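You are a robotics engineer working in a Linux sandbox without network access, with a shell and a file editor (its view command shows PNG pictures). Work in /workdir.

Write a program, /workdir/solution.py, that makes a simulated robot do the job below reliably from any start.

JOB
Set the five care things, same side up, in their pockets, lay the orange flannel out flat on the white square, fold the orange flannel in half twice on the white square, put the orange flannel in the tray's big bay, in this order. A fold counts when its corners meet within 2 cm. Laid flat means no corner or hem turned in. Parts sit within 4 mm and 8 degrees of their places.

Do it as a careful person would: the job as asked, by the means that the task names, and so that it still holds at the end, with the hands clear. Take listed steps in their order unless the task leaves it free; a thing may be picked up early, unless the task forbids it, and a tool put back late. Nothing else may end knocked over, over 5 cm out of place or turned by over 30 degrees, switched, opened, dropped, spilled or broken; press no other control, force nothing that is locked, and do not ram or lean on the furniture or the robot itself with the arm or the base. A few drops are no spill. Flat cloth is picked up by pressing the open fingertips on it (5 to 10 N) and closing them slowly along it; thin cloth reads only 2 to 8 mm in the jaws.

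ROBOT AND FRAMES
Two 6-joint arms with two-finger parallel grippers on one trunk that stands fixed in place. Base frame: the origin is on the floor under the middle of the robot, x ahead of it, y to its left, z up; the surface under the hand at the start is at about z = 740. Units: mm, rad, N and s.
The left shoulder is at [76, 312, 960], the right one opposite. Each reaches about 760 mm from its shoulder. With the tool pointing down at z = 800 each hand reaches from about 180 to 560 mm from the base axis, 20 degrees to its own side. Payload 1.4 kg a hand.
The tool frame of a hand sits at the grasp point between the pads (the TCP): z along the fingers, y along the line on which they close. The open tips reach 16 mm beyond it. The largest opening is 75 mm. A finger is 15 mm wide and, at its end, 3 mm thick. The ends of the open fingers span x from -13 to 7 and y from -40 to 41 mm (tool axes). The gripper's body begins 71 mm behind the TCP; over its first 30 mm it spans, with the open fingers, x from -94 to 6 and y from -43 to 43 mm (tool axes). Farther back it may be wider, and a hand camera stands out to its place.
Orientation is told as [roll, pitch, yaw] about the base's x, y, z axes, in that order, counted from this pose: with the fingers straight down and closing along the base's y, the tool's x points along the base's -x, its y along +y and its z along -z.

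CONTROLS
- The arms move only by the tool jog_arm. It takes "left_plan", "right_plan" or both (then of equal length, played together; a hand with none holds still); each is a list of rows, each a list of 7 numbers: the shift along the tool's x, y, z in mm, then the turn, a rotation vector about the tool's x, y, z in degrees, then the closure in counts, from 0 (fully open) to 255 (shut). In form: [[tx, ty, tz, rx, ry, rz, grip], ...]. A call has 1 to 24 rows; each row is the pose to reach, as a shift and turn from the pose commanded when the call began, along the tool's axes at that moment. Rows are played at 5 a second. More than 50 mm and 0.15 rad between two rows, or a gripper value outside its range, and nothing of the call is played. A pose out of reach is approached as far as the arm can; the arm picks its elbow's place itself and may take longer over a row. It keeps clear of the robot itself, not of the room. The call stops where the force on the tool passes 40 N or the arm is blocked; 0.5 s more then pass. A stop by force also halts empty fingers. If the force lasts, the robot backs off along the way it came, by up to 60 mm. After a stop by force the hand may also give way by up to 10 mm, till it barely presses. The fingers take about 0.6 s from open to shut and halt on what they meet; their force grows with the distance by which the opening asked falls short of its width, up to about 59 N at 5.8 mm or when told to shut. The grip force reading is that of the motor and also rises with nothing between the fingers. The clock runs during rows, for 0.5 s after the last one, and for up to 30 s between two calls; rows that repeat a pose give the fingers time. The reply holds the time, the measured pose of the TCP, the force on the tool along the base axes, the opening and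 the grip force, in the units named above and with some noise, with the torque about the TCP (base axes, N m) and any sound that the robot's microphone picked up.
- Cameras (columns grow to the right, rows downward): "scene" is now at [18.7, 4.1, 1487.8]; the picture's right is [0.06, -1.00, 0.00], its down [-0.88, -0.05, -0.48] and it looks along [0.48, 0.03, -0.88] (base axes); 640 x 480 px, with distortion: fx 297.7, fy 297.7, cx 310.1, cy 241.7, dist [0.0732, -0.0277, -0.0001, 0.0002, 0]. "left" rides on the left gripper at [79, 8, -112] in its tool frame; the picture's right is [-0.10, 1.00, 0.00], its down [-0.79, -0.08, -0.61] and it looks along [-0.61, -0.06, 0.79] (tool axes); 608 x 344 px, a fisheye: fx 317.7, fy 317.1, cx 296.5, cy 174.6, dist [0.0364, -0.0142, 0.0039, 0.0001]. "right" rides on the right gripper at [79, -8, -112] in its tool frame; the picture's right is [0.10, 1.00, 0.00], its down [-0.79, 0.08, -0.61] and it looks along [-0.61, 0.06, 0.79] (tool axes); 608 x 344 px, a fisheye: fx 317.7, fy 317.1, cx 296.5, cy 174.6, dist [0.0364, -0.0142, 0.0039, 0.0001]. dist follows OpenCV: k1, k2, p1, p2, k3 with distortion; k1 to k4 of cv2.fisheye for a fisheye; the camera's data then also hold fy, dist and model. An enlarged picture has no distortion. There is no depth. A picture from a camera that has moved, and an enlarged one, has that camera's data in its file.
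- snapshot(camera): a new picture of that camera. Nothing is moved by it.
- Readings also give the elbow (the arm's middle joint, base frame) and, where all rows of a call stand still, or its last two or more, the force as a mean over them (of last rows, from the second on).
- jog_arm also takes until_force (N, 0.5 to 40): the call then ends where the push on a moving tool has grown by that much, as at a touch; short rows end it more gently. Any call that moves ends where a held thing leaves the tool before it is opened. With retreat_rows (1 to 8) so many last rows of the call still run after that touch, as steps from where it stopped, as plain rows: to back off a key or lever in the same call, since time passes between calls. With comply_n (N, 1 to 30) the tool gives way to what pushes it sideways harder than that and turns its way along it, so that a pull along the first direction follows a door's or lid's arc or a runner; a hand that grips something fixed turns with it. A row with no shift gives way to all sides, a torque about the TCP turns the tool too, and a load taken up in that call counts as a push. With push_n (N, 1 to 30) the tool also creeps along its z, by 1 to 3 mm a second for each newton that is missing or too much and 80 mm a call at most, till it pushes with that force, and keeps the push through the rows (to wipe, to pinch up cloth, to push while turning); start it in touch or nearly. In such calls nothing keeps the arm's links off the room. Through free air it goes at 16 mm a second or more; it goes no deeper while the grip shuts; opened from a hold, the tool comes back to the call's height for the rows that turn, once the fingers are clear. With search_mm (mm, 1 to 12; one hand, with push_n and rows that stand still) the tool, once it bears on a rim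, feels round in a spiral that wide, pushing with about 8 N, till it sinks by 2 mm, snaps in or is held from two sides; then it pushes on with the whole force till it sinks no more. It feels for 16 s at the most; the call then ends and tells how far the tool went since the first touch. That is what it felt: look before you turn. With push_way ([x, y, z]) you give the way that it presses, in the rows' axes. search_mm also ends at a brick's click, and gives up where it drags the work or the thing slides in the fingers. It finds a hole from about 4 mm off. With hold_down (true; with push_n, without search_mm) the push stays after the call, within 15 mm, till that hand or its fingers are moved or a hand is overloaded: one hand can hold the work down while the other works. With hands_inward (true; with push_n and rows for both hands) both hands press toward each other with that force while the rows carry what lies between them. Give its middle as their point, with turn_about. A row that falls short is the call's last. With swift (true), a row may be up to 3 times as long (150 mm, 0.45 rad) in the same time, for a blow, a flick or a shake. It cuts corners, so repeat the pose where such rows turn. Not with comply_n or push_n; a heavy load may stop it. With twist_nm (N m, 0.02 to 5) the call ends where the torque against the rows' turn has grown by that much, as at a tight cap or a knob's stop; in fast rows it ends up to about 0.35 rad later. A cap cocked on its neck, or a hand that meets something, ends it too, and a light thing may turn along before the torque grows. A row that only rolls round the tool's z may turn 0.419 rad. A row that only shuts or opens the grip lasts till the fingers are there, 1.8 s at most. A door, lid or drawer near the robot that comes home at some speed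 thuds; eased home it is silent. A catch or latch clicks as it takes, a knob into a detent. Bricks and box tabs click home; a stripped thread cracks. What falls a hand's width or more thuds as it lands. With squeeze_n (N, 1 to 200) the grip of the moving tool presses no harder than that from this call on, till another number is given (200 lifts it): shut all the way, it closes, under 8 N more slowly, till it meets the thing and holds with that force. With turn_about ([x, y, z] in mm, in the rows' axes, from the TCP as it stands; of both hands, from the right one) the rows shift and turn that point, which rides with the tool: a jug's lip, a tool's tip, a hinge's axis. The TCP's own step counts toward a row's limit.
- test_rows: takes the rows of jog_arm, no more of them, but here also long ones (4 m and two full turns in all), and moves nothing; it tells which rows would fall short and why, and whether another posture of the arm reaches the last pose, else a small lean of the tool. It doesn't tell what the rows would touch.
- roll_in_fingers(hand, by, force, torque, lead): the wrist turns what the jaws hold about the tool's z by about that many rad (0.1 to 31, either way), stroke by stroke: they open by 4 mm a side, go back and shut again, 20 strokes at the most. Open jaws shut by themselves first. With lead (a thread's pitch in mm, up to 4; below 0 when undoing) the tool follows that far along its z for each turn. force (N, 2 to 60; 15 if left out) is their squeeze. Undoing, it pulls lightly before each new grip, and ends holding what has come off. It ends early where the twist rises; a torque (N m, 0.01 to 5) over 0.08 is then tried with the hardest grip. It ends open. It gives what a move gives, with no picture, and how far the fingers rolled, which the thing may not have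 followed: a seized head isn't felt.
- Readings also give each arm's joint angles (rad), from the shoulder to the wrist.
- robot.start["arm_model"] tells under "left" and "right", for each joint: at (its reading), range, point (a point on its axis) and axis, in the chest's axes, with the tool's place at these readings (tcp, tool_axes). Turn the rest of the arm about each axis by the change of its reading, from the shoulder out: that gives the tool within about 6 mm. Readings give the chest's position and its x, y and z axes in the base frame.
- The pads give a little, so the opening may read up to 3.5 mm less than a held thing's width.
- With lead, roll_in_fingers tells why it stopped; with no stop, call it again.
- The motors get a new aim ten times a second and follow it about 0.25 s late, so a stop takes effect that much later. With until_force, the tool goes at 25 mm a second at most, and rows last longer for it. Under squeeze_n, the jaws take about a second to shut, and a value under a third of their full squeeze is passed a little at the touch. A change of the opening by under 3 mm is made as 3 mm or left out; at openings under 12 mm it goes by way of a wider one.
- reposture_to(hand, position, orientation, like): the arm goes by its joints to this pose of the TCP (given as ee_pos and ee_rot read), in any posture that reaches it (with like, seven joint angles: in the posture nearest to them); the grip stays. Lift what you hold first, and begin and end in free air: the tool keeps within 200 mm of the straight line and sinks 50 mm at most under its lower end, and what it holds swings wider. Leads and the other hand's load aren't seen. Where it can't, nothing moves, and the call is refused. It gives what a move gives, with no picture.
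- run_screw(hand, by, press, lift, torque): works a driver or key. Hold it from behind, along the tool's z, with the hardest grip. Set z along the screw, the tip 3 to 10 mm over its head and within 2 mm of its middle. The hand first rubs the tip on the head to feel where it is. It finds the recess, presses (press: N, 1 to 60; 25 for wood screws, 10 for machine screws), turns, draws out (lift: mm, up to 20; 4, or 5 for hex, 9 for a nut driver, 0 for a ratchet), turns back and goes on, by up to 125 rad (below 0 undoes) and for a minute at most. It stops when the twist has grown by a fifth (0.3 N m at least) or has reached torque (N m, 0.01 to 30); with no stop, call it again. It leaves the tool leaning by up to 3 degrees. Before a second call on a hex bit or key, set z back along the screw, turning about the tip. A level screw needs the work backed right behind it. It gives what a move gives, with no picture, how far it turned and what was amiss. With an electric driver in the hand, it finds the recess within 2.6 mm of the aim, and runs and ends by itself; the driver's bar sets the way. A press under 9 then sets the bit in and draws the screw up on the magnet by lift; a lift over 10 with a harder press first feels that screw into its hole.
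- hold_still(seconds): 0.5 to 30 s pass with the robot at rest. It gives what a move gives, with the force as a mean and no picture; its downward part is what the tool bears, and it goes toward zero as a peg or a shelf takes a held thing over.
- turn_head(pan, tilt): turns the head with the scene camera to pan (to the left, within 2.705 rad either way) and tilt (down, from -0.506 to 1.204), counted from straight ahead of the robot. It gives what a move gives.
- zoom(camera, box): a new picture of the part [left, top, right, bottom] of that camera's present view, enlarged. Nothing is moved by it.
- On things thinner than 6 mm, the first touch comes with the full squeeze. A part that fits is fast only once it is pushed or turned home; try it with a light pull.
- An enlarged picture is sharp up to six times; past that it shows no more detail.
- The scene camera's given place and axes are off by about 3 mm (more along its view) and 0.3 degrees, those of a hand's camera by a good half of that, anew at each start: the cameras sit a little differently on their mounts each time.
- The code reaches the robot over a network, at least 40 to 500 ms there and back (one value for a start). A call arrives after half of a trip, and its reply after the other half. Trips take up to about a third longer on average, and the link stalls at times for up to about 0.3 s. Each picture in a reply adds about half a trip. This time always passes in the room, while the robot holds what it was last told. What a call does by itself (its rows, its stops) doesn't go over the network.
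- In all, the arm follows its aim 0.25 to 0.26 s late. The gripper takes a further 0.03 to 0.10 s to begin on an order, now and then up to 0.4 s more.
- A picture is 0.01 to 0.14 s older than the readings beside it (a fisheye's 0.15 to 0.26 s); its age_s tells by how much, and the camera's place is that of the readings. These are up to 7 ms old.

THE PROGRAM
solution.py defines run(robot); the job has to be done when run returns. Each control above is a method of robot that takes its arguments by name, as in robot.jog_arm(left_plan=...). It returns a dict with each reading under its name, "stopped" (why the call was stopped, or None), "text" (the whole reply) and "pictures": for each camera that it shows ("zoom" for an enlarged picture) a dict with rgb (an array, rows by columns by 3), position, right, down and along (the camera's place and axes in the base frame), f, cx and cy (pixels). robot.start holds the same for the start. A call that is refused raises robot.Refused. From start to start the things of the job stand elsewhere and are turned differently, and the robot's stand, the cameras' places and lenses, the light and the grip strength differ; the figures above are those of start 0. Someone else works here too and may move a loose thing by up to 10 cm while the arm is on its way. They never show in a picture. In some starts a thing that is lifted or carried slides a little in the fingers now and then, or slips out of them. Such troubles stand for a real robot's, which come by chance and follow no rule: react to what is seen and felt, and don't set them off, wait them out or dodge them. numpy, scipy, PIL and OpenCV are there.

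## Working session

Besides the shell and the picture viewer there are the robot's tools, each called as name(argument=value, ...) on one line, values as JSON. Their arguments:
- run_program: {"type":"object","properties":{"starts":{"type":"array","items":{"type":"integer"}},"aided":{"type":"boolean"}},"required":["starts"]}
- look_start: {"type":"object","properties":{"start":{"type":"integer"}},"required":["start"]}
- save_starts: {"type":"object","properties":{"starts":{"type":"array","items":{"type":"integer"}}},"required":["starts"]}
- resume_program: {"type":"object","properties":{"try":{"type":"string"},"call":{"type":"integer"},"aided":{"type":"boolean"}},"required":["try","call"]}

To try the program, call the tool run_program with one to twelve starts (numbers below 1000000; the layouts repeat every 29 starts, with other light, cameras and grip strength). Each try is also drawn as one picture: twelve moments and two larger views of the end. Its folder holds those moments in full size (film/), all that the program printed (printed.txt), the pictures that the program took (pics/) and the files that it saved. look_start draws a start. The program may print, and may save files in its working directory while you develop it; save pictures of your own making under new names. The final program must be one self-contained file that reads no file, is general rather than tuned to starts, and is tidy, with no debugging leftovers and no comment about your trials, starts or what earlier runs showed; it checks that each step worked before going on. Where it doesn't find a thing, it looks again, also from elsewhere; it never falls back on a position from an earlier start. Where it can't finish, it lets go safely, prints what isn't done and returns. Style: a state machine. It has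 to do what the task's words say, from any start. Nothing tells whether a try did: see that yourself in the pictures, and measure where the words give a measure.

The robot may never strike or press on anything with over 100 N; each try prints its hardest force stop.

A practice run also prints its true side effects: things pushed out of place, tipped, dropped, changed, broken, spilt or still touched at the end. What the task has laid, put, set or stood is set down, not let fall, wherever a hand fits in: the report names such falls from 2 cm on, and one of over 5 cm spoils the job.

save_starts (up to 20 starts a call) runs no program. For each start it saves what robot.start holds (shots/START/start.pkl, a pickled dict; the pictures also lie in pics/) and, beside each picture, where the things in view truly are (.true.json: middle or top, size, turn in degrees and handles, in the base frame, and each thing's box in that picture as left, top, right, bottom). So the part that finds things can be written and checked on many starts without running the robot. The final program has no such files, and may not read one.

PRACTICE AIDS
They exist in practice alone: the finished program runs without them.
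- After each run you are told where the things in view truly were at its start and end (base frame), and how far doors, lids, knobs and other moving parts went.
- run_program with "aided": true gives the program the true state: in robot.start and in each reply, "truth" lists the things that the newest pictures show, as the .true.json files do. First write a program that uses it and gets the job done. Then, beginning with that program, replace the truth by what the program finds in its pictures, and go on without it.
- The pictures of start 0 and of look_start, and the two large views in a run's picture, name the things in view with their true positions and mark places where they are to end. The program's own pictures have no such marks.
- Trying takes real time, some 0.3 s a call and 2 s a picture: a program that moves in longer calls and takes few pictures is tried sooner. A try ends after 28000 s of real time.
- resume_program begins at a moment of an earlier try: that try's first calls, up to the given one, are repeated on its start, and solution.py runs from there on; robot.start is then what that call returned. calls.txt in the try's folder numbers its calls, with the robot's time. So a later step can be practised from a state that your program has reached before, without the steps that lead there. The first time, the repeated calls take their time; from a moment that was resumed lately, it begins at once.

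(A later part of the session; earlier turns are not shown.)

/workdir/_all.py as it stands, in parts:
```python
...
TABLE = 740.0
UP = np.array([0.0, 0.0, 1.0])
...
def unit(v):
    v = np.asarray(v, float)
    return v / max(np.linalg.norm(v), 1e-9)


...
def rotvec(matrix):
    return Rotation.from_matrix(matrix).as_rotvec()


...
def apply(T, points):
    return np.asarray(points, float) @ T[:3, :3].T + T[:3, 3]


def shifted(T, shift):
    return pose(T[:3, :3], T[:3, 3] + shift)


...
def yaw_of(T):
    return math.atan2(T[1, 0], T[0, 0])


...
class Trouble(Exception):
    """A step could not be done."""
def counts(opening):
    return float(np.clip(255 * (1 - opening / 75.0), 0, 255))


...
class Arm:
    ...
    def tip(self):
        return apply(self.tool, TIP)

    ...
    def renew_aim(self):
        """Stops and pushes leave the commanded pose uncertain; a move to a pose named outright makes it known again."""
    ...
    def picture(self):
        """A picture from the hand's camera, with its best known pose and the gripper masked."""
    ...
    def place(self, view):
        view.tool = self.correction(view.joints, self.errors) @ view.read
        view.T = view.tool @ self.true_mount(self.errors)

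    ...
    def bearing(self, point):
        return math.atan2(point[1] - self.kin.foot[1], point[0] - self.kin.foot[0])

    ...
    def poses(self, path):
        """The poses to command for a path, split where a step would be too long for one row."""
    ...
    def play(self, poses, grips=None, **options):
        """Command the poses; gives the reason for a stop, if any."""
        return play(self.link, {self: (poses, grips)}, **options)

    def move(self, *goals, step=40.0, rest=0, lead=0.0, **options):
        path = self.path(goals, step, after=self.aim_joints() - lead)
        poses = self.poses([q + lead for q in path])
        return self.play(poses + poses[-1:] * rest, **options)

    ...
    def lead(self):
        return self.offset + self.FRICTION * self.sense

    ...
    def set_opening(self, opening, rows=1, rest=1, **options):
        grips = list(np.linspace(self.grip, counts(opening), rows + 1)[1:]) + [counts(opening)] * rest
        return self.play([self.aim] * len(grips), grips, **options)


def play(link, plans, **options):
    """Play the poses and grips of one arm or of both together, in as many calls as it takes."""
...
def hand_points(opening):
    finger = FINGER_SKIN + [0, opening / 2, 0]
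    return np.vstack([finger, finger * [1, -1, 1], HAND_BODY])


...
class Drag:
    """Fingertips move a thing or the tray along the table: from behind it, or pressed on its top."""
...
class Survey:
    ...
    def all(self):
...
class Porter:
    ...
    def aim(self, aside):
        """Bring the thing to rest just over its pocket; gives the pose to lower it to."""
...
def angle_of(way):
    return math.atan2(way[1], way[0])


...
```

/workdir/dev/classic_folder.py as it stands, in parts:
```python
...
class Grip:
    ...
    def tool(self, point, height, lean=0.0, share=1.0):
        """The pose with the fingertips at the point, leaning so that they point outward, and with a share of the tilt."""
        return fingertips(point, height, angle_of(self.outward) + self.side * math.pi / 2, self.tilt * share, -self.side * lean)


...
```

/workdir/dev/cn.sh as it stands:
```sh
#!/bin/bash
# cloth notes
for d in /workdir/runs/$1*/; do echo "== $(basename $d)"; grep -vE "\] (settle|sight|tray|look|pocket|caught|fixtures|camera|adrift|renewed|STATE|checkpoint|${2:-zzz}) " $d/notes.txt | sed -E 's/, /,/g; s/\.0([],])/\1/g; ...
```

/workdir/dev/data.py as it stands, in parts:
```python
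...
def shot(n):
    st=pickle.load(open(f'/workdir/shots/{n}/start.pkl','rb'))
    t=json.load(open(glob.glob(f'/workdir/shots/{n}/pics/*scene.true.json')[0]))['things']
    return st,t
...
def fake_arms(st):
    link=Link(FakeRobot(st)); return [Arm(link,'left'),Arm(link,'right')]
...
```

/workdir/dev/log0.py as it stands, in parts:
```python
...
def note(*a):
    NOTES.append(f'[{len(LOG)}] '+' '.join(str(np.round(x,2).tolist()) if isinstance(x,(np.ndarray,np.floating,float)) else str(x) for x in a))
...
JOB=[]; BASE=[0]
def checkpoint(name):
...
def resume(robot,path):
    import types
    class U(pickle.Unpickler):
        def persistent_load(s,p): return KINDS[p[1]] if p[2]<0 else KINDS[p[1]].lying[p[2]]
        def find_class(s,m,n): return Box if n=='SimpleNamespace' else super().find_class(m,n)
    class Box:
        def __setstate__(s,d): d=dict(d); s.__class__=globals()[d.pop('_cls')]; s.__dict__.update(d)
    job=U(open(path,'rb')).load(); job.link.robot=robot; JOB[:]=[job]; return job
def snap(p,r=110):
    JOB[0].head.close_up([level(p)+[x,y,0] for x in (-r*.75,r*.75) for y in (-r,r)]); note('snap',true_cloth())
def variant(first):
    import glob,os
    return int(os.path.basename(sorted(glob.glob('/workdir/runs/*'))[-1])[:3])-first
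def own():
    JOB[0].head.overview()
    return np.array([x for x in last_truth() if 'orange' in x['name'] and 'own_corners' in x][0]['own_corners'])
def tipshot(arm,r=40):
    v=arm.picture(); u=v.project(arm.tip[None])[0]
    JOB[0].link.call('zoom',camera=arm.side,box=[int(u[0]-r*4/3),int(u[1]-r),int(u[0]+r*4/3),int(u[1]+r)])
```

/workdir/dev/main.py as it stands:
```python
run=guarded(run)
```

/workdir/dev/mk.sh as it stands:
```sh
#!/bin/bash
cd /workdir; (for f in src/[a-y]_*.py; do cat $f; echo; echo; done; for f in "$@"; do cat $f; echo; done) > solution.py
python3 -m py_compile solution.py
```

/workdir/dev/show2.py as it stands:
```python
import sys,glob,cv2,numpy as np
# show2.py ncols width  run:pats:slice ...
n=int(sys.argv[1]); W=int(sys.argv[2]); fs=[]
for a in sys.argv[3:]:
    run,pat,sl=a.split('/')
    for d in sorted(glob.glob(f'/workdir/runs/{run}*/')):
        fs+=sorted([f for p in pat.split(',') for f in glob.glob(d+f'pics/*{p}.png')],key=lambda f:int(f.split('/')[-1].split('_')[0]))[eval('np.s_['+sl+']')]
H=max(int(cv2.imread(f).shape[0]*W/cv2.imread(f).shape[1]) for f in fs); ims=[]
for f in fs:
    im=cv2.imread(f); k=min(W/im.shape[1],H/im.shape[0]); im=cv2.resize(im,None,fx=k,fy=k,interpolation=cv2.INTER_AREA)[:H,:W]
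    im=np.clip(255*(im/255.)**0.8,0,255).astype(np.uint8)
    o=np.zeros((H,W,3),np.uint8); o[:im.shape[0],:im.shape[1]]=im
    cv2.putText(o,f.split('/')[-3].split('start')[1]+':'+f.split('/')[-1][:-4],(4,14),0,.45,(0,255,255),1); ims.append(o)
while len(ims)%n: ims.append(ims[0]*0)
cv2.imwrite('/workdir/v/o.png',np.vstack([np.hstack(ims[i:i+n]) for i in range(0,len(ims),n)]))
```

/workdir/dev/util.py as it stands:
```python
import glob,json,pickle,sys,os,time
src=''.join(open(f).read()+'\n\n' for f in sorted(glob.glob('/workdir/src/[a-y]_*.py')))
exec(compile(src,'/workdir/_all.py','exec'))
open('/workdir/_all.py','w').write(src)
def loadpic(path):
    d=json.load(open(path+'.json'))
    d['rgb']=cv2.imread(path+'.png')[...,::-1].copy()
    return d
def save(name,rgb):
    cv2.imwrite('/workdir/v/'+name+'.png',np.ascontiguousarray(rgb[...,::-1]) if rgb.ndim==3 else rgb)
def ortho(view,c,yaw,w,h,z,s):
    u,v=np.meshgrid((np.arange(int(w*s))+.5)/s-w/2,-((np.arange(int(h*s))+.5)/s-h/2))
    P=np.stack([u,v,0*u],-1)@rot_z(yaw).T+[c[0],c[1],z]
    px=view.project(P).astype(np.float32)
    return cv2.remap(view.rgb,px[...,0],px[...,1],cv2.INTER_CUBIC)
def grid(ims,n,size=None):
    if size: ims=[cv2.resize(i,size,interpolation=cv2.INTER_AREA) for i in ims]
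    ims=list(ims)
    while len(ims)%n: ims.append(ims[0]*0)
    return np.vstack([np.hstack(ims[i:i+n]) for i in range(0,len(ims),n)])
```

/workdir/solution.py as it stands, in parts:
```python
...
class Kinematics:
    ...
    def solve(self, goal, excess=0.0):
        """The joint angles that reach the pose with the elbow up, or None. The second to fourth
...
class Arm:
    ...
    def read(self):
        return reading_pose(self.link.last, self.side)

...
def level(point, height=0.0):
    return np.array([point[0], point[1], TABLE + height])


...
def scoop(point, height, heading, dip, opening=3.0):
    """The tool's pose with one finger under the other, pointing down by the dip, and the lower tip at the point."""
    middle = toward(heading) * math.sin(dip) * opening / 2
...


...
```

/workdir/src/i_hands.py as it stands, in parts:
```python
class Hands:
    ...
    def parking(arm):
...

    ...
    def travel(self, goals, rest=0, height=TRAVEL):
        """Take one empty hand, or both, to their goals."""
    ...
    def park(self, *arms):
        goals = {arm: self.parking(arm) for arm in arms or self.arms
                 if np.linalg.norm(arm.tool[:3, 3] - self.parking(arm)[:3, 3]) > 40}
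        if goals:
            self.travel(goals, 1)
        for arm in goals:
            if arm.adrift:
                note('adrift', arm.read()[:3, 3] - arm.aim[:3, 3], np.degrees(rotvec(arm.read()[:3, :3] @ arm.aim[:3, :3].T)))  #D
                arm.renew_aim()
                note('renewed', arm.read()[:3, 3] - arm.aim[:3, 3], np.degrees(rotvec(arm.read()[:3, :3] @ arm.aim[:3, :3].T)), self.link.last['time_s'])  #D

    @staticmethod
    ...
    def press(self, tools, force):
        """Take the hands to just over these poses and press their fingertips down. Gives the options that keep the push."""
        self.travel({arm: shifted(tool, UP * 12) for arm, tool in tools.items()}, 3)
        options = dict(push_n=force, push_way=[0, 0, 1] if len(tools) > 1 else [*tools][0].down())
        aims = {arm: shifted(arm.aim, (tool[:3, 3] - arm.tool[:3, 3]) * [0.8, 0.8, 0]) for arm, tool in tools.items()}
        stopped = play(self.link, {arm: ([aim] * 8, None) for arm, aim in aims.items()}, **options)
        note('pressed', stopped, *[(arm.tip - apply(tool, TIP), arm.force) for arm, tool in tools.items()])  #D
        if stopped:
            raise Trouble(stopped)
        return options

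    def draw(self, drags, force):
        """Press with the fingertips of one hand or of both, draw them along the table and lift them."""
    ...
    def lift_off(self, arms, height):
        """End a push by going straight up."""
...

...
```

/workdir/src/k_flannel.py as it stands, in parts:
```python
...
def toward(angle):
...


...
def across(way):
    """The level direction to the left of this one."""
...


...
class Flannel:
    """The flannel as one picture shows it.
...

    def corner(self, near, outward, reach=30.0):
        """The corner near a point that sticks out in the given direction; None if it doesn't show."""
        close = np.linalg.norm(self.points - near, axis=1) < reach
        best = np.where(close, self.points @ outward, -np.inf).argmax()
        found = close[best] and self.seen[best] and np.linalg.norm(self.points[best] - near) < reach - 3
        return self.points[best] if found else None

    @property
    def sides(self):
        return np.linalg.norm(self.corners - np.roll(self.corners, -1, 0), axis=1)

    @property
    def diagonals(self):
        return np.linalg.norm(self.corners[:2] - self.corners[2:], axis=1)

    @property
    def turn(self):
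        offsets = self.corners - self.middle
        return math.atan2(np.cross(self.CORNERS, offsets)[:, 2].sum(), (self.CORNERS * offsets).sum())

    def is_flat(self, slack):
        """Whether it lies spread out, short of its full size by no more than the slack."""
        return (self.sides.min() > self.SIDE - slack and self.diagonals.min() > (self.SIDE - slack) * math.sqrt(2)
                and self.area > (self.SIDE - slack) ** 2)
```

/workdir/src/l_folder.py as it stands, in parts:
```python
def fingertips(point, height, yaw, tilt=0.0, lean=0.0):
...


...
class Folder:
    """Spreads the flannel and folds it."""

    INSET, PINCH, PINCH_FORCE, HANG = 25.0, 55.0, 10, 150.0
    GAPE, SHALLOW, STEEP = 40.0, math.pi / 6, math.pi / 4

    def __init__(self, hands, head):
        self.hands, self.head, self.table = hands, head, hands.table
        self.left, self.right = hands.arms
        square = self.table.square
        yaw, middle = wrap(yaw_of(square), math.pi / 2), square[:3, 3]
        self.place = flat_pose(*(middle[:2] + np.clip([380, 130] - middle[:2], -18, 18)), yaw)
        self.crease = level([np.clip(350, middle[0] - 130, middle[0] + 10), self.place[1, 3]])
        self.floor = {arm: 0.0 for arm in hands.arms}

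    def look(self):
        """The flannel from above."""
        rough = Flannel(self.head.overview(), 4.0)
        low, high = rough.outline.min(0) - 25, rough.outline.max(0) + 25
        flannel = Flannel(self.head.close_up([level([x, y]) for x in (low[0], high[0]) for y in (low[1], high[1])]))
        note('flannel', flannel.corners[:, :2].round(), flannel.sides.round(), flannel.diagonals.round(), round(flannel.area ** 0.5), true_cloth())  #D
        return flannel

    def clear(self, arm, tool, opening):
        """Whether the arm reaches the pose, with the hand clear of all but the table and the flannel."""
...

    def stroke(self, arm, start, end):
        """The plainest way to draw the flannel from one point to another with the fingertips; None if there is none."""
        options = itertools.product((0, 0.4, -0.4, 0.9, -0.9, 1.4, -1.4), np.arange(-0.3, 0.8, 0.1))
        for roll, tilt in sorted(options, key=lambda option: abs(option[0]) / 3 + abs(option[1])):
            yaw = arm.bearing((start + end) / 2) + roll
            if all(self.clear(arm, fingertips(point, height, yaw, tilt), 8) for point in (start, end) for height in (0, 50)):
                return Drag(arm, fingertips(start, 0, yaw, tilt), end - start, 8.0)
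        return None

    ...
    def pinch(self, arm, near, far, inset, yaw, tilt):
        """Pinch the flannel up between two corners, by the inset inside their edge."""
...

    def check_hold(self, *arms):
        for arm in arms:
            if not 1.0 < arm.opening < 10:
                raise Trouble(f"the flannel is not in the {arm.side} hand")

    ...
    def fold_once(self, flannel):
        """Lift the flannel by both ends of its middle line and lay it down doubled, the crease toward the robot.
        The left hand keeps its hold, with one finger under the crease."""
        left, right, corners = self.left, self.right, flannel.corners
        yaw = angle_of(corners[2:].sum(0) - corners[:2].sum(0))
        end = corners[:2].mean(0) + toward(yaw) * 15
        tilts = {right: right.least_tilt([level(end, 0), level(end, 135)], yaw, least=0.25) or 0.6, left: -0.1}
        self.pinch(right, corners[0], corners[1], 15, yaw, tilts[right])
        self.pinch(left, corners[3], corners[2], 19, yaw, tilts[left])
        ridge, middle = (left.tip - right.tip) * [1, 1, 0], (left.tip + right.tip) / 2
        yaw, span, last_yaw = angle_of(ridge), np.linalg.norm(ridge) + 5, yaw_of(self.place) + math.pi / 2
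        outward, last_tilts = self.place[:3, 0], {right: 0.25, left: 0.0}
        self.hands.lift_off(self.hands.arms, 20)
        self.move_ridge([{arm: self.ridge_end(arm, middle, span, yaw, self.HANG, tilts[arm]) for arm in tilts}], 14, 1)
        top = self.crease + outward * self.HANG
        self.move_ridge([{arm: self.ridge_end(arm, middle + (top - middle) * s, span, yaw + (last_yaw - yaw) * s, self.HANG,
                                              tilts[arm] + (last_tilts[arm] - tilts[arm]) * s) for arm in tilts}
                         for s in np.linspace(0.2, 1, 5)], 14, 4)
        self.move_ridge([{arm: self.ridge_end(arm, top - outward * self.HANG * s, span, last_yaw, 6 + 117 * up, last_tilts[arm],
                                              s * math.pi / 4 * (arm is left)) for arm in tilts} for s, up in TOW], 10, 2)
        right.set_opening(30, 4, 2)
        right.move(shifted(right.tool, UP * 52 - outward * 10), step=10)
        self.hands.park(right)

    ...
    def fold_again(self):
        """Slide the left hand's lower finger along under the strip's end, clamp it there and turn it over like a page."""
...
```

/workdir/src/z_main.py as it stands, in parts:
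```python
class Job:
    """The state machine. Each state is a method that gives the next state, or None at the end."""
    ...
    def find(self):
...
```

View /workdir/v/o.png

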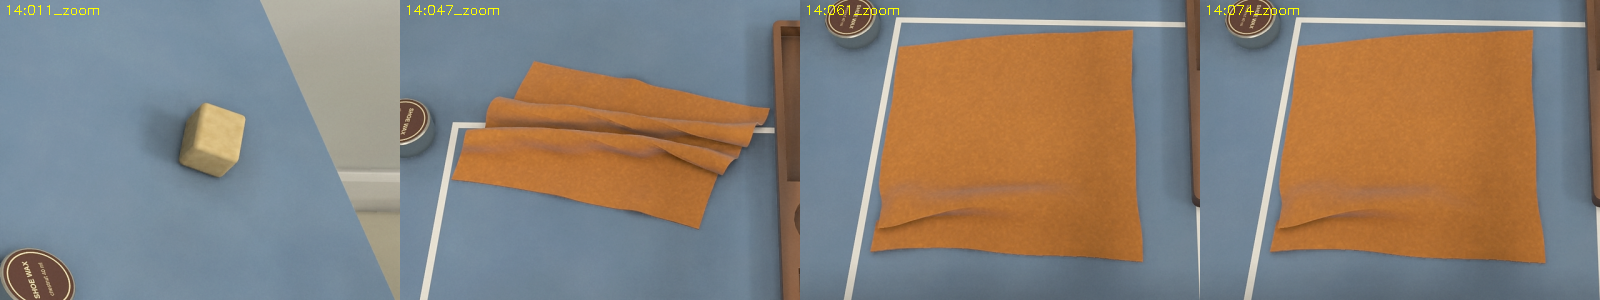

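```bash
cd /workdir && cat dev/data.py | head -40; dev/mk.sh dev/log0.py src/z_main.py dev/main.py; cat > dev/t1.py <<'E'
exec(open('/workdir/solution.py').read()); exec(open('/workdir/dev/data.py').read())
L,R=fake_arms(shot(6))
print(np.degrees(L.kin.range).round())
def margin(a,T):
    q=a.kin.solve(T,.3)
    if q is None: return -9
    m=np.minimum(q-a.kin.range[:,0],a.kin.range[:,1]-q); return f'{m.min():5.2f}/{m.argmin()}'
for y in (205,237,269):
  for x in (330,350,370,390,410):
    print(y,x,[margin(L,scoop(level([x,y]),2,h,d,o)) for h,d,o in ((0,math.pi/4,3),(0,math.pi/4,40),(0,math.pi/3,3),(-.4,.72,40),(-.8,.65,40),(-1.57,.52,40))])
E
python3 dev/t1.py
```

```text
exec(open('/workdir/dev/util.py').read())
def shot(n):
    st=pickle.load(open(f'/workdir/shots/{n}/start.pkl','rb'))
    t=json.load(open(glob.glob(f'/workdir/shots/{n}/pics/*scene.true.json')[0]))['things']
    return st,t
def tr(t,key): return [x for x in t if key in x['name'] and 'goal' not in x['name'] and ('bay' not in x['name'] or key=='bay')]
def runlog(run):
    d=glob.glob(f'/workdir/runs/{run}/')[0]
    st,LOG,extra=pickle.load(open(d+'log.pkl','rb'))
    fs=sorted(glob.glob(d+'pics/*.png'),key=lambda f:int(os.path.basename(f).split('_')[0]))
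    fs=[f for f in fs if not os.path.basename(f).startswith('000_')]
    out=[];k=0;last=st
    for name,args,rec in LOG:
        if 'left_ee_pos' in rec: last=rec
        for c,p in (rec.get('pictures') or {}).items():
            p=dict(p); p['rgb']=cv2.imread(fs[k])[...,::-1].copy(); k+=1
            out.append(dict(cam=c,args=args,pic=p,truth=rec.get('truth'),last=last,file=fs[k-1]))
    return st,out
KEY={'tin':TIN,'jar':JAR,'brush':BRUSH,'eraser':ERASER}
class FakeRobot:
    def __init__(s,st): s.start=st
def true_table(t):
    x=tr(t,'tray')[0]; tb=Table(flat_pose(*x['centre'][:2],math.radians(x['yaw'])),flat_pose(*tr(t,'square')[0]['top'][:2],0))
    for k,kind in KEY.items():
        for x in tr(t,k): tb.things.append(Thing(kind,flat_pose(*x['centre'][:2],math.radians(x['yaw']))))
    c=np.array(tr(t,'orange')[0]['own_corners'],np.float32)[:,:2]; (cx,cy),(w,h),a=cv2.minAreaRect(c.copy())
    tb.cloth=(flat_pose(cx,cy,math.radians(a)),(w+6,h+6,18))
    return tb
def fake_arms(st):
    link=Link(FakeRobot(st)); return [Arm(link,'left'),Arm(link,'right')]
class Replay:
    """a link that hands out the pictures of a run"""
    def __init__(s,pics): s.pics=list(pics)
    def call(s,name,**k):
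        p=s.pics.pop(0); return {'pictures':{p['cam']:p['pic']}}
def note(*a): print(*[np.round(x,2) if isinstance(x,(float,np.ndarray)) else x for x in a])
def draw(v,edges,im=None,c=(255,0,0)):
    im=v.rgb.copy() if im is None else im
    for p in v.project(edges.points): cv2.circle(im,(int(p[0]*8),int(p[1]*8)),6,c,-1,cv2.LINE_AA,3)
    return imTraceback (most recent call last):
  File "/workdir/dev/t1.py", line 2, in <module>
    L,R=fake_arms(shot(6))
        ~~~~~~~~~^^^^^^^^^
  File "<string>", line 30, in fake_arms
  File "/workdir/_all.py", line 528, in __init__
    self.kin = Kinematics(link.last, side)
               ~~~~~~~~~~^^^^^^^^^^^^^^^^^
  File "/workdir/_all.py", line 124, in __init__
    model = start["arm_model"][side]
            ~~~~~^^^^^^^^^^^^^
TypeError: tuple indices must be integers or slices, not str
```

```bash
cd /workdir && sed -i '1s/.*/exec(open("\/workdir\/dev\/data.py").read())/; s/shot(6))/shot(6)[0])/' dev/t1.py && python3 dev/t1.py
```

```text
[[-148.  173.]
 [ -88.  118.]
 [   2.  175.]
 [ -88.   88.]
 [   2.  178.]
 [-118.  118.]]
205 330 [' 0.00/2', ' 0.03/2', ' 0.18/2', ' 0.08/2', ' 0.27/2', ' 0.51/4']
205 350 [' 0.07/2', ' 0.11/2', ' 0.26/2', ' 0.16/2', ' 0.35/2', ' 0.51/4']
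205 370 [' 0.15/2', ' 0.18/2', ' 0.30/5', ' 0.24/2', ' 0.43/2', ' 0.50/4']
205 390 [' 0.22/2', ' 0.26/2', ' 0.32/5', ' 0.32/2', ' 0.51/2', ' 0.50/4']
205 410 [' 0.30/2', ' 0.34/2', ' 0.33/5', ' 0.40/2', ' 0.59/2', ' 0.50/4']
237 330 ['-0.02/2', ' 0.01/2', ' 0.16/2', ' 0.10/2', ' 0.32/2', ' 0.54/4']
237 350 [' 0.05/2', ' 0.08/2', ' 0.24/2', ' 0.17/2', ' 0.40/2', ' 0.54/4']
237 370 [' 0.12/2', ' 0.16/2', ' 0.32/2', ' 0.25/2', ' 0.47/2', ' 0.53/4']
237 390 [' 0.20/2', ' 0.24/2', ' 0.40/2', ' 0.33/2', ' 0.55/2', ' 0.53/4']
237 410 [' 0.28/2', ' 0.32/2', ' 0.44/5', ' 0.41/2', ' 0.63/2', ' 0.52/4']
269 330 ['-0.02/2', ' 0.01/2', ' 0.16/2', ' 0.14/2', ' 0.40/2', ' 0.58/4']
269 350 [' 0.05/2', ' 0.08/2', ' 0.24/2', ' 0.21/2', ' 0.47/2', ' 0.57/4']
269 370 [' 0.12/2', ' 0.16/2', ' 0.32/2', ' 0.28/2', ' 0.54/2', ' 0.55/3']
269 390 [' 0.20/2', ' 0.24/2', ' 0.40/2', ' 0.36/2', ' 0.61/2', ' 0.50/3']
269 410 [' 0.28/2', ' 0.32/2', ' 0.48/2', ' 0.44/2', ' 0.69/2', ' 0.46/3']
```

```bash
cd /workdir && python3 - <<'E'
s=open('src/l_folder.py').read()
a=s.index('    def stroke('); b=s.index('    def check_hold(')
s=s[:a]+'''    def stroke(self, arm, start, end, other=None):
        """The plainest way to draw the flannel from one point to another with the fingertips, clear of the other
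        hand's stroke; None if there is none."""
        options = itertools.product((0, 0.4, -0.4, 0.9, -0.9, 1.4, -1.4), np.arange(-0.3, 0.8, 0.1))
        for roll, tilt in sorted(options, key=lambda option: abs(option[0]) / 3 + abs(option[1])):
            yaw = arm.bearing((start + end) / 2) + roll
            if all(self.clear(arm, fingertips(point, height, yaw, tilt), 5) for point in (start, end) for height in (0, 50)):
                drag = Drag(arm, fingertips(start, 0, yaw, tilt), end - start, 5.0)
                if other is None or min(hands_apart(shifted(drag.tool, drag.shift * s), shifted(other.tool, other.shift * s))
                                        for s in (0, 1)) > 50:
                    return drag
        return None

    def strokes(self, starts, ends):
        """Strokes of the right and the left hand, to be made together; None if they can't be."""
        first = self.stroke(self.right, starts[0], ends[0])
        second = first and self.stroke(self.left, starts[1], ends[1], first)
        return second and [first, second]

    def on_its_place(self, flannel):
        return np.linalg.norm(flannel.middle - self.place[:3, 3]) < 24 and abs(flannel.turn - yaw_of(self.place)) < 0.14

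    def draw_to_place(self, flannel):
        """Draw a corner at either side toward its place on the square: those that have to lead."""
        starts = flannel.corners - flannel.outward * 24
        ends = apply(self.place, Flannel.CORNERS * (Flannel.SIDE - 24 * math.sqrt(2)))
        need = ((ends - starts) * flannel.outward).sum(1)
        right, left = need[:2].argmax(), 2 + need[2:].argmax()
        drags = self.strokes(starts[[right, left]], ends[[right, left]])
        single = self.stroke(self.right, starts[right], ends[right]) or self.stroke(self.left, starts[left], ends[left])
        note('spread', right, left, drags is not None)  #D
        if not drags and not single:
            raise Trouble("the flannel is out of reach")
        self.hands.draw(drags or [single], 4)

    def stretch(self, flannel):
        """Draw apart the two corners between which there is most slack."""
        corners = flannel.corners
        for pair in sorted(([0, 2], [1, 3], [0, 1], [3, 2], [0, 3], [1, 2]), key=flannel.slack, reverse=True):
            starts = (corners - flannel.outward * 18)[pair]
            way = unit(corners[pair[1]] - corners[pair[0]]) * (flannel.slack(pair) + 13)
            for share in (0.5, 0.1, 0.9):
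                drags = self.strokes(starts, starts + np.outer([-share, 1 - share], way))
                if drags:
                    note('stretch', pair, flannel.slack(pair), share)  #D
                    return self.hands.draw(drags, 4)
        raise Trouble("the flannel is out of reach")

    def side_corners(self, arm, near, far):
        """Where the hand's camera sees the two corners at its side of the flannel."""
        flannel, along = Flannel(arm.picture()), unit(far - near)
        seen = [flannel.corner(corner, sense * along + across(along) * arm.sign) for corner, sense in ((near, -1), (far, 1))]
        note('corners', arm.side, [c is not None and (c - k)[:2].round(1).tolist() for c, k in zip(seen, (near, far))])  #D
        if seen[0] is None or seen[1] is None:
            raise Trouble("the flannel is not where it was")
        return np.array(seen)

    def pinch_ridge(self, corners, yaw, tilts):
        """Pinch the flannel up at both ends of its middle line, and check that its halves are even."""
        sides = {self.right: corners[[0, 1]], self.left: corners[[3, 2]]}
        insets = {self.right: toward(yaw) * 15, self.left: toward(yaw) * -19}
        for arm in sides:
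            arm.grip = counts(self.PINCH)
        self.hands.travel({arm: fingertips(sides[arm].mean(0) + insets[arm], 55, yaw, tilts[arm]) for arm in sides}, 4)
        sides = {arm: self.side_corners(arm, *sides[arm]) for arm in sides}
        for arm in sides:
            self.hands.press({arm: fingertips(sides[arm].mean(0) + insets[arm], 0, yaw, tilts[arm])}, self.PINCH_FORCE)
            self.floor[arm] = arm.tip[2] - TABLE
        for rows in (16, 4, 4):
            stopped = play(self.hands.link, {arm: ([arm.aim] * (rows + 2), [*np.linspace(arm.grip, 255, rows + 1)[1:], 255, 255])
                                             for arm in sides}, squeeze_n=200)
            note('pinched', self.right.opening, self.left.opening, self.right.tip, self.left.tip, stopped)  #D
            if not stopped:
                break
        self.hands.lift_off(sides, 25)
        self.check_hold(*sides)
        for arm, (near, far) in sides.items():
            way = unit(far - near)
            near, far = self.side_corners(arm, near + way * 24, far - way * 24)
            note('uneven', (near + far - 2 * arm.tip) @ way, arm.opening)  #D

'''+s[b:]
s=s.replace('''        self.pinch(right, corners[0], corners[1], 15, yaw, tilts[right])
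        self.pinch(left, corners[3], corners[2], 19, yaw, tilts[left])
''','''        self.pinch_ridge(corners, yaw, tilts)
''').replace("        self.hands.lift_off(self.hands.arms, 20)\n","")
s=s.replace("np.clip(350, middle[0] - 130, middle[0] + 10)","np.clip(372, middle[0] - 130, middle[0] + 25)")
s=s.replace("    INSET, PINCH, PINCH_FORCE, HANG = 25.0, 55.0, 10, 150.0","    PINCH, PINCH_FORCE, HANG = 55.0, 10, 150.0")
s=s.replace('''TOW = (''','''def hands_apart(one, other):
    """The gap between two shut hands at these poses."""
    return np.linalg.norm(apply(one, hand_points(5))[:, None] - apply(other, hand_points(5)), axis=-1).min()


TOW = (''')
open('src/l_folder.py','w').write(s)

s=open('src/k_flannel.py').read()
a=s.index('    @property\n    def sides')
s=s[:a]+'''    @property
    def outward(self):
        """For each corner, the way in which it points."""
        corners = self.corners
        return np.array([unit(unit(corners[i] - corners[i - 1]) + unit(corners[i] - corners[i - 3])) for i in range(4)])

    @property
    def turn(self):
        offsets = self.corners - self.middle
        return math.atan2(np.cross(self.CORNERS, offsets)[:, 2].sum(), (self.CORNERS * offsets).sum())

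    def slack(self, pair):
        """By how much two corners lie nearer to each other than those of the flat flannel."""
        return np.linalg.norm(np.diff(self.CORNERS[pair], axis=0)) * self.SIDE - np.linalg.norm(np.diff(self.corners[pair], axis=0))

    def is_flat(self, slack):
        """Whether it lies spread out, short of its full size by no more than the slack."""
        pairs = itertools.combinations(range(4), 2)
        return max(self.slack(list(pair)) for pair in pairs) < slack and self.area > (self.SIDE - slack) ** 2
'''
open('src/k_flannel.py','w').write(s)
s=open('src/l_folder.py').read()
s=s.replace("flannel.sides.round(), flannel.diagonals.round(),","[round(flannel.slack(p)) for p in ([0,1],[1,2],[2,3],[3,0],[0,2],[1,3])],")
open('src/l_folder.py','w').write(s)

s=open('src/i_hands.py').read()
s=s.replace('''        goals = {arm: self.parking(arm) for arm in arms or self.arms
                 if np.linalg.norm(arm.tool[:3, 3] - self.parking(arm)[:3, 3]) > 40}
        if goals:
            self.travel(goals, 1)
        for arm in goals:
            if arm.adrift:
                note('adrift', arm.read()[:3, 3] - arm.aim[:3, 3], np.degrees(rotvec(arm.read()[:3, :3] @ arm.aim[:3, :3].T)))  #D
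                arm.renew_aim()
                note('renewed', arm.read()[:3, 3] - arm.aim[:3, 3], np.degrees(rotvec(arm.read()[:3, :3] @ arm.aim[:3, :3].T)), self.link.last['time_s'])  #D
''','''        """Take the hands aside, the one that is farther out first."""
        for arm in sorted(arms or self.arms, key=lambda arm: -arm.tip[0]):
            if np.linalg.norm(arm.tool[:3, 3] - self.parking(arm)[:3, 3]) > 40:
                self.travel({arm: self.parking(arm)}, 1)
                if arm.adrift:
                    arm.renew_aim()
''')
s=s.replace('''        self.travel({arm: shifted(tool, UP * 12) for arm, tool in tools.items()}, 3)
''','''        for arm in sorted(tools, key=lambda arm: tools[arm][0, 3]):
            self.travel({arm: shifted(tools[arm], UP * 12)}, 3)
''')
open('src/i_hands.py','w').write(s)
E
grep -n "def raised" -A3 src/i_hands.py | head -3
cat > dev/c1.py <<'E'
@guarded
def run(robot):
    j=Job(robot); JOB[:]=[j]; j.find(); f=j.folder=Folder(j.hands,j.head)
    for i in range(7):
        fl=f.look()
        if not f.on_its_place(fl): f.draw_to_place(fl)
        elif not fl.is_flat(8): f.stretch(fl)
        else: break
        j.hands.park()
    checkpoint('flat')
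    f.fold_once(fl); checkpoint('f1')
    f.fold_again(); f.look(); checkpoint('f2')
E
dev/mk.sh dev/log0.py src/z_main.py dev/c1.py
```

```text
18:    def raised(self, arm, T, height):
19-        """The pose lifted till no part of the hand is below the height, and drawn in if that is out of reach."""
20-        lift = UP * max(0.0, height - self.lowest(arm, T))
```

run_program(starts=[14,13,16,4], aided=true)

```text
start 14: the program ran to its end; ended at 255 s after 117 calls; force stops 0; side effects: none; picture: runs/058_start14/film.png
truly, at the start (base frame, mm): wooden care tray middle [465.0, -184.0, 751.0], turned 180.0 degrees; small wax tin middle [496.0, 286.0, 753.0], turned 173.0 degrees; crepe eraser middle [540.0, -567.0, 754.0], turned -115.0 degrees; small wax tin middle [405.0, -391.0, 753.0], turned 5.0 degrees; cream jar middle [384.0, 425.0, 764.0], turned -116.0 degrees; welt brush middle [524.0, 384.0, 758.0], turned 103.0 degrees; orange flannel middle [491.0, 85.0, 749.0], its own corners [[398.0, -1.0, 741.0], [533.0, -70.0, 743.0], [588.0, 172.0, 741.0], [446.0, 236.0, 741.0]], 57% lying open; white square top [347.0, 80.0, 740.0], turned -90.0 degrees; tray's big bay top [531.0, -184.0, 745.0], turned 180.0 degrees
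truly, at the end (base frame, mm): wooden care tray middle [465.0, -184.0, 751.0], turned 180.0 degrees; small wax tin middle [515.0, 269.0, 753.0], turned 136.0 degrees; crepe eraser middle [540.0, -567.0, 754.0], turned -115.0 degrees; small wax tin middle [405.0, -391.0, 753.0], turned 5.0 degrees; cream jar middle [384.0, 425.0, 764.0], turned -116.0 degrees; welt brush middle [524.0, 384.0, 758.0], turned 103.0 degrees; orange flannel middle [419.0, 56.0, 747.0], its own corners [[456.0, -37.0, 741.0], [482.0, -19.0, 741.0], [465.0, 30.0, 749.0], [497.0, 137.0, 741.0]], 35% lying open; white square top [347.0, 80.0, 740.0], turned -90.0 degrees; tray's big bay top [531.0, -184.0, 745.0], turned 180.0 degrees

start 13: the program ran to its end; ended at 204 s after 91 calls; force stops 0; side effects: none; picture: runs/058_start13/film.png
truly, at the start (base frame, mm): wooden care tray middle [493.0, -165.0, 751.0], turned -156.0 degrees; small wax tin middle [672.0, 387.0, 753.0], turned 102.0 degrees; crepe eraser middle [744.0, -374.0, 754.0], turned 64.0 degrees; small wax tin middle [438.0, -421.0, 753.0], turned -173.0 degrees; cream jar middle [372.0, 411.0, 764.0], turned 15.0 degrees; welt brush middle [428.0, 522.0, 758.0], turned -73.0 degrees; orange flannel middle [541.0, 185.0, 749.0], its own corners [[448.0, 99.0, 741.0], [583.0, 30.0, 743.0], [638.0, 272.0, 741.0], [496.0, 336.0, 741.0]], 57% lying open; white square top [397.0, 180.0, 740.0], turned -90.0 degrees; tray's big bay top [554.0, -138.0, 745.0], turned -156.0 degrees
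truly, at the end (base frame, mm): wooden care tray middle [493.0, -165.0, 751.0], turned -156.0 degrees; small wax tin middle [672.0, 387.0, 753.0], turned 102.0 degrees; crepe eraser middle [744.0, -374.0, 754.0], turned 64.0 degrees; small wax tin middle [438.0, -421.0, 753.0], turned -173.0 degrees; cream jar middle [388.0, 423.0, 764.0], turned 39.0 degrees; welt brush middle [428.0, 522.0, 758.0], turned -73.0 degrees; orange flannel middle [422.0, 89.0, 747.0], its own corners [[483.0, 37.0, 741.0], [483.0, 36.0, 743.0], [472.0, 12.0, 744.0], [464.0, 70.0, 774.0]], 28% lying open; white square top [397.0, 180.0, 740.0], turned -90.0 degrees; tray's big bay top [554.0, -138.0, 745.0], turned -156.0 degrees

start 16: the program ran to its end; ended at 195 s after 92 calls; force stops 0; side effects: none; picture: runs/058_start16/film.png
truly, at the start (base frame, mm): wooden care tray middle [472.0, -304.0, 751.0], turned 179.0 degrees; small wax tin middle [686.0, 302.0, 753.0], turned 58.0 degrees; crepe eraser middle [498.0, -505.0, 754.0], turned -74.0 degrees; small wax tin middle [791.0, -205.0, 753.0], turned 15.0 degrees; cream jar middle [474.0, 386.0, 764.0], turned -41.0 degrees; welt brush middle [599.0, 476.0, 758.0], turned 63.0 degrees; orange flannel middle [550.0, 122.0, 749.0], its own corners [[471.0, 23.0, 741.0], [616.0, -24.0, 743.0], [632.0, 222.0, 741.0], [481.0, 264.0, 741.0]], 56% lying open; white square top [447.0, 130.0, 740.0], turned -90.0 degrees; tray's big bay top [538.0, -304.0, 745.0], turned 179.0 degrees
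truly, at the end (base frame, mm): wooden care tray middle [472.0, -304.0, 751.0], turned 179.0 degrees; small wax tin middle [686.0, 302.0, 753.0], turned 58.0 degrees; crepe eraser middle [498.0, -505.0, 754.0], turned -74.0 degrees; small wax tin middle [791.0, -205.0, 753.0], turned 15.0 degrees; cream jar middle [474.0, 386.0, 764.0], turned -41.0 degrees; welt brush middle [599.0, 476.0, 758.0], turned 63.0 degrees; orange flannel middle [421.0, 47.0, 745.0], its own corners [[470.0, -10.0, 741.0], [472.0, -11.0, 743.0], [464.0, -36.0, 741.0], [474.0, -22.0, 746.0]], 30% lying open; white square top [447.0, 130.0, 740.0], turned -90.0 degrees; tray's big bay top [538.0, -304.0, 745.0], turned 179.0 degrees

start 4: the program ran to its end; ended at 193 s after 91 calls; force stops 0; side effects: none; picture: runs/058_start4/film.png
truly, at the start (base frame, mm): wooden care tray middle [354.0, -139.0, 751.0], turned 3.0 degrees; small wax tin middle [333.0, 392.0, 753.0], turned 168.0 degrees; crepe eraser middle [528.0, -440.0, 754.0], turned -10.0 degrees; small wax tin middle [594.0, -219.0, 753.0], turned 47.0 degrees; cream jar middle [470.0, 468.0, 764.0], turned 61.0 degrees; welt brush middle [637.0, 397.0, 758.0], turned 140.0 degrees; orange flannel middle [491.0, 135.0, 749.0], its own corners [[398.0, 49.0, 741.0], [533.0, -20.0, 743.0], [588.0, 222.0, 741.0], [446.0, 286.0, 741.0]], 57% lying open; white square top [347.0, 130.0, 740.0], turned -90.0 degrees; tray's big bay top [288.0, -142.0, 745.0], turned 3.0 degrees
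truly, at the end (base frame, mm): wooden care tray middle [354.0, -139.0, 751.0], turned 3.0 degrees; small wax tin middle [333.0, 392.0, 753.0], turned 168.0 degrees; crepe eraser middle [528.0, -440.0, 754.0], turned -10.0 degrees; small wax tin middle [594.0, -219.0, 753.0], turned 47.0 degrees; cream jar middle [470.0, 468.0, 764.0], turned 61.0 degrees; welt brush middle [637.0, 397.0, 758.0], turned 140.0 degrees; orange flannel middle [423.0, 47.0, 746.0], its own corners [[483.0, -1.0, 741.0], [484.0, -6.0, 743.0], [469.0, -25.0, 766.0], [478.0, -15.0, 755.0]], 29% lying open; white square top [347.0, 130.0, 740.0], turned -90.0 degrees; tray's big bay top [288.0, -142.0, 745.0], turned 3.0 degrees
```

```bash
cd /workdir && dev/cn.sh 058 "pressed|drawn|corners|hem" 22 170 | sed -E 's/flannel \[\[[^T]*\]\] /fl /; s/ at \[.*//; s/TRUE \[.*//'
```

```text
== 058_start13
[40] fl [102,8,100,14,104,43] 182 
[40] spread 0 3 True
[53] fl [-3,-1,4,3,6,-4] 249 
[62] pinched 2.1 2.7 [390.47,66.9,745.19] [388.32,275.47,739.85] None
[64] uneven 6.67 2.1
[65] uneven 1.34 2.7
[75] fl [135,-9,183,-3,87,80] 158 TRUE1 gaps [1,-1] [35,10]
[80] clamp 2.5 [-3.81,-14.11,7.77]
[82] fl [134,1,127,-8,78,69] 172 TRUE1 gaps [0,-1] [21,9]
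[82] page [432.35,268.96,740] 100.54 48.78 100.0
[84] held [-2.73,1.33,15.88]
[85] snap TRUE2 max 60 rel [-1,-1] [-11,33] [-26,48]
[91] fl [138,119,115,145,187,180] 124 TRUE2 max 66 rel [0,-1] [-11,-25] [-19,33]
== 058_start14
[40] fl [102,7,99,13,103,42] 183 
[40] spread 0 3 True
[53] fl [-1,1,32,-3,10,10] 244 
[53] stretch [3,2] 32.2 0.5
[66] fl [-1,2,10,-4,8,-2] 248 
[66] stretch [3,2] 10.38 0.5
[79] fl [1,1,4,-4,6,-5] 250 
[88] pinched 2.4 2.0 [367.21,1.54,741.92] [358.28,213.55,737.25] None
[90] uneven 21.83 2.4
[91] uneven -7.2 2.0
[101] fl [132,15,157,1,87,94] 162 TRUE1 gaps [25,19] [10,0]
[106] clamp 1.4 [-1.42,-12.41,1.98]
[108] fl [130,14,149,-5,85,85] 168 TRUE1 gaps [26,18] [11,1]
[108] page [429.66,207.75,740] 100.18 57.54 90.0
[110] held [-1.37,-2.39,12.59]
[111] snap TRUE2 max 179 rel [26,16] [9,67] [40,174]
[117] fl [131,71,125,124,142,181] 132 TRUE2 max 179 rel [26,18] [9,67] [41,174]
== 058_start16
[40] fl [101,9,98,14,104,42] 183 
[40] spread 0 3 True
[53] fl [-1,0,4,-1,7,-5] 250 
[62] pinched 7.0 6.1 [441.52,28.47,745.61] [435.48,236.14,738.88] STOP 
[63] pinched 2.2 2.2 [441.24,28.59,745.72] [435.41,236.04,739.18] None
[65] uneven 0.63 2.2
[66] uneven -5.94 2.2
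[76] fl [136,-5,152,1,84,77] 168 TRUE1 gaps [2,-3] [-1,-4]
[81] clamp 3.4 [-2.87,-12.54,5.41]
[83] fl [132,1,157,28,86,107] 167 TRUE1 gaps [1,-3] [2,-1]
[83] page [434.86,227.9,740] 99.04 81.0 100.0
[85] held [0.36,-0.17,11.82]
[86] snap TRUE2 max 32 rel [2,0] [-7,3] [-11,4]
[92] fl [150,125,122,113,179,182] 131 TRUE2 max 27 rel [2,-1] [-6,-26] [4,-12]
== 058_start4
[40] fl [102,6,99,13,103,42] 183 
[40] spread 0 3 True
[53] fl [-3,1,1,4,7,-6] 250 
[62] pinched 2.4 2.0 [379.77,26.29,742.79] [370.85,234.64,737.18] None
[64] uneven -0.0 2.4
[65] uneven -8.02 2.0
[75] fl [143,-2,152,-1,88,76] 166 TRUE1 gaps [1,-5] [1,-4]
[80] clamp 2.4 [-2.31,-12.16,2.62]
[82] fl [135,-2,120,-3,79,67] 168 TRUE1 gaps [1,-5] [1,-2]
[82] page [438,226.71,740] 101.69 50.6 90.0
[84] held [-1.6,-2.05,12.19]
[85] snap TRUE2 max 50 rel [1,-4] [-14,26] [-16,28]
[91] fl [144,135,120,114,182,181] 130 TRUE2 max 37 rel [1,-5] [-14,-24] [-5,-14]
```

```bash
cd /workdir && python3 dev/show2.py 4 400 058/zoom/-4:
```

```text
(no output)
```

View /workdir/v/o.png

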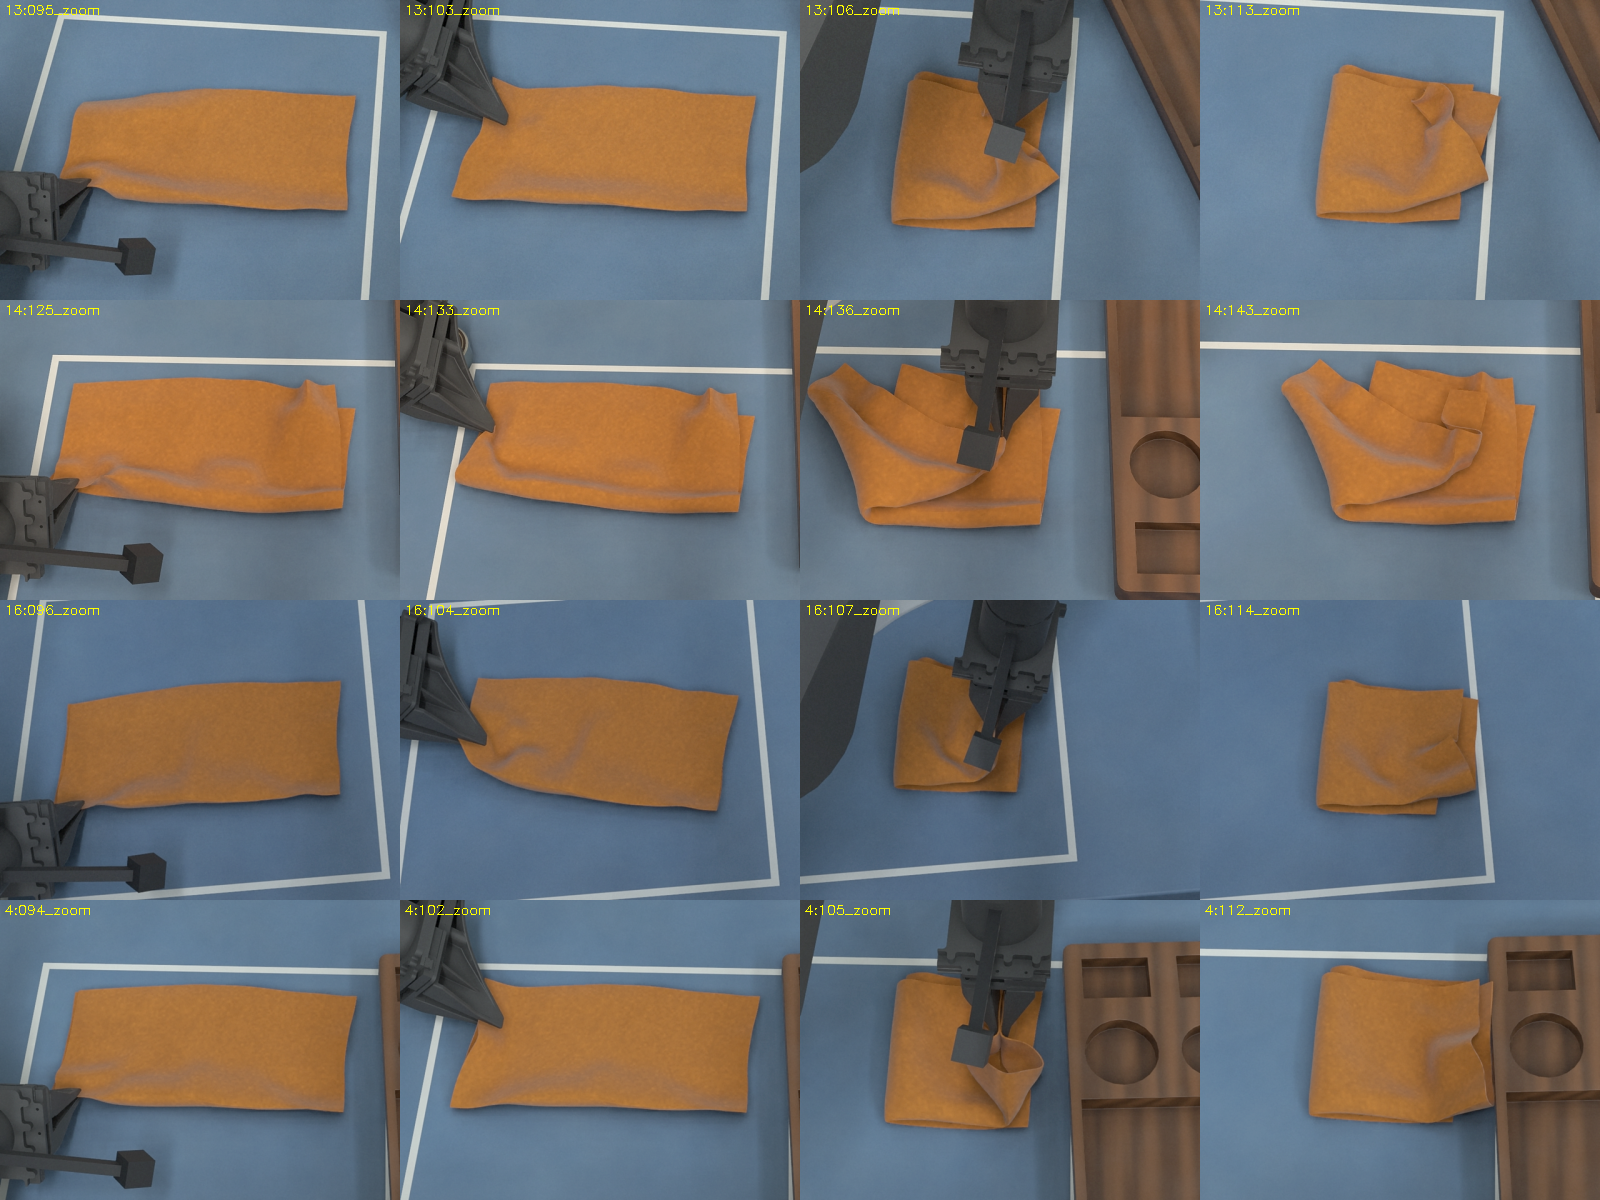

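```bash
cd /workdir && grep -h checkpoint runs/058_start4/notes.txt runs/058_start16/notes.txt; cat >> dev/log0.py <<'E'
def let_go(self):
    L=self.left; L.set_opening(24,4,2); L.move(shifted(L.tool,[-22,0,6]),shifted(L.tool,[-25,0,50]),step=8); self.hands.park()
E
cat > dev/c2.py <<'E'
@guarded
def run(robot):
    j=resume(robot,'/workdir/runs/058_start4/ck_f1.pkl'); self=j.folder; L=self.left
    op,F,off=[(55,10,0),(70,10,20),(55,14,25)][variant(59)]
    let_go(self); C=self.look().corners; u=unit(C[1]+C[2]-C[0]-C[3]); p=C.mean(0)+u*off; yaw=angle_of(u)
    L.grip=counts(op); self.hands.press({L:fingertips(p,0,yaw)},F)
    for o in (op*.6,op*.3,0):
        st=L.set_opening(o,6,2,squeeze_n=200); note(L.opening,st); tipshot(L,70)
    self.hands.lift_off([L],25); note(L.opening); tipshot(L,70)
    L.move(fingertips(p,80,yaw),step=10,rest=2); snap(p,140); note(L.opening)
    L.move(fingertips(p,150,yaw),step=10,rest=2); snap(level(p,60),140); note(L.opening,own())
    v=across(u); end=p+v*0; top=end-v*150
    L.move(fingertips(top,150,yaw),step=14,rest=4)
    L.move(*[fingertips(top+v*150*s,6+117*up,yaw,0,-.6*s) for s,up in TOW],step=10,rest=2); snap(p-v*60,140)
    L.set_opening(30,4,2); L.move(shifted(L.tool,UP*52+v*10),step=10); self.hands.park(); self.look()
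E
dev/mk.sh dev/log0.py src/z_main.py dev/c2.py
```

```text
[53] checkpoint flat 53
[73] checkpoint f1 73
[80] checkpoint zip 80
[91] checkpoint f2 91
[53] checkpoint flat 53
[74] checkpoint f1 74
[81] checkpoint zip 81
[92] checkpoint f2 92
```

resume_program(try="058_start4", call=73, aided=true)

```text
start 4: the program ran to its end; ended at 193 s after 25 calls; force stops 0; side effects: flannel is still touched; picture: runs/059_start4/film.png
truly, at the start (base frame, mm): wooden care tray middle [354.0, -139.0, 751.0], turned 3.0 degrees; small wax tin middle [333.0, 392.0, 753.0], turned 168.0 degrees; crepe eraser middle [528.0, -440.0, 754.0], turned -10.0 degrees; small wax tin middle [594.0, -219.0, 753.0], turned 47.0 degrees; cream jar middle [470.0, 468.0, 764.0], turned 61.0 degrees; welt brush middle [637.0, 397.0, 758.0], turned 140.0 degrees; orange flannel middle [491.0, 135.0, 749.0], its own corners [[398.0, 49.0, 741.0], [533.0, -20.0, 743.0], [588.0, 222.0, 741.0], [446.0, 286.0, 741.0]], 57% lying open; white square top [347.0, 130.0, 740.0], turned -90.0 degrees; tray's big bay top [288.0, -142.0, 745.0], turned 3.0 degrees
truly, at the end (base frame, mm): wooden care tray middle [354.0, -139.0, 751.0], turned 3.0 degrees; small wax tin middle [333.0, 392.0, 753.0], turned 168.0 degrees; crepe eraser middle [528.0, -440.0, 754.0], turned -10.0 degrees; small wax tin middle [594.0, -219.0, 753.0], turned 47.0 degrees; cream jar middle [470.0, 468.0, 764.0], turned 61.0 degrees; welt brush middle [637.0, 397.0, 758.0], turned 140.0 degrees; orange flannel middle [426.0, 130.0, 847.0], its own corners [[488.0, 102.0, 788.0], [483.0, 102.0, 789.0], [492.0, 121.0, 806.0], [478.0, 120.0, 786.0]], 11% lying open; white square top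 [347.0, 130.0, 740.0], turned -90.0 degrees; tray's big bay top [288.0, -142.0, 745.0], turned 3.0 degrees
EXC
```

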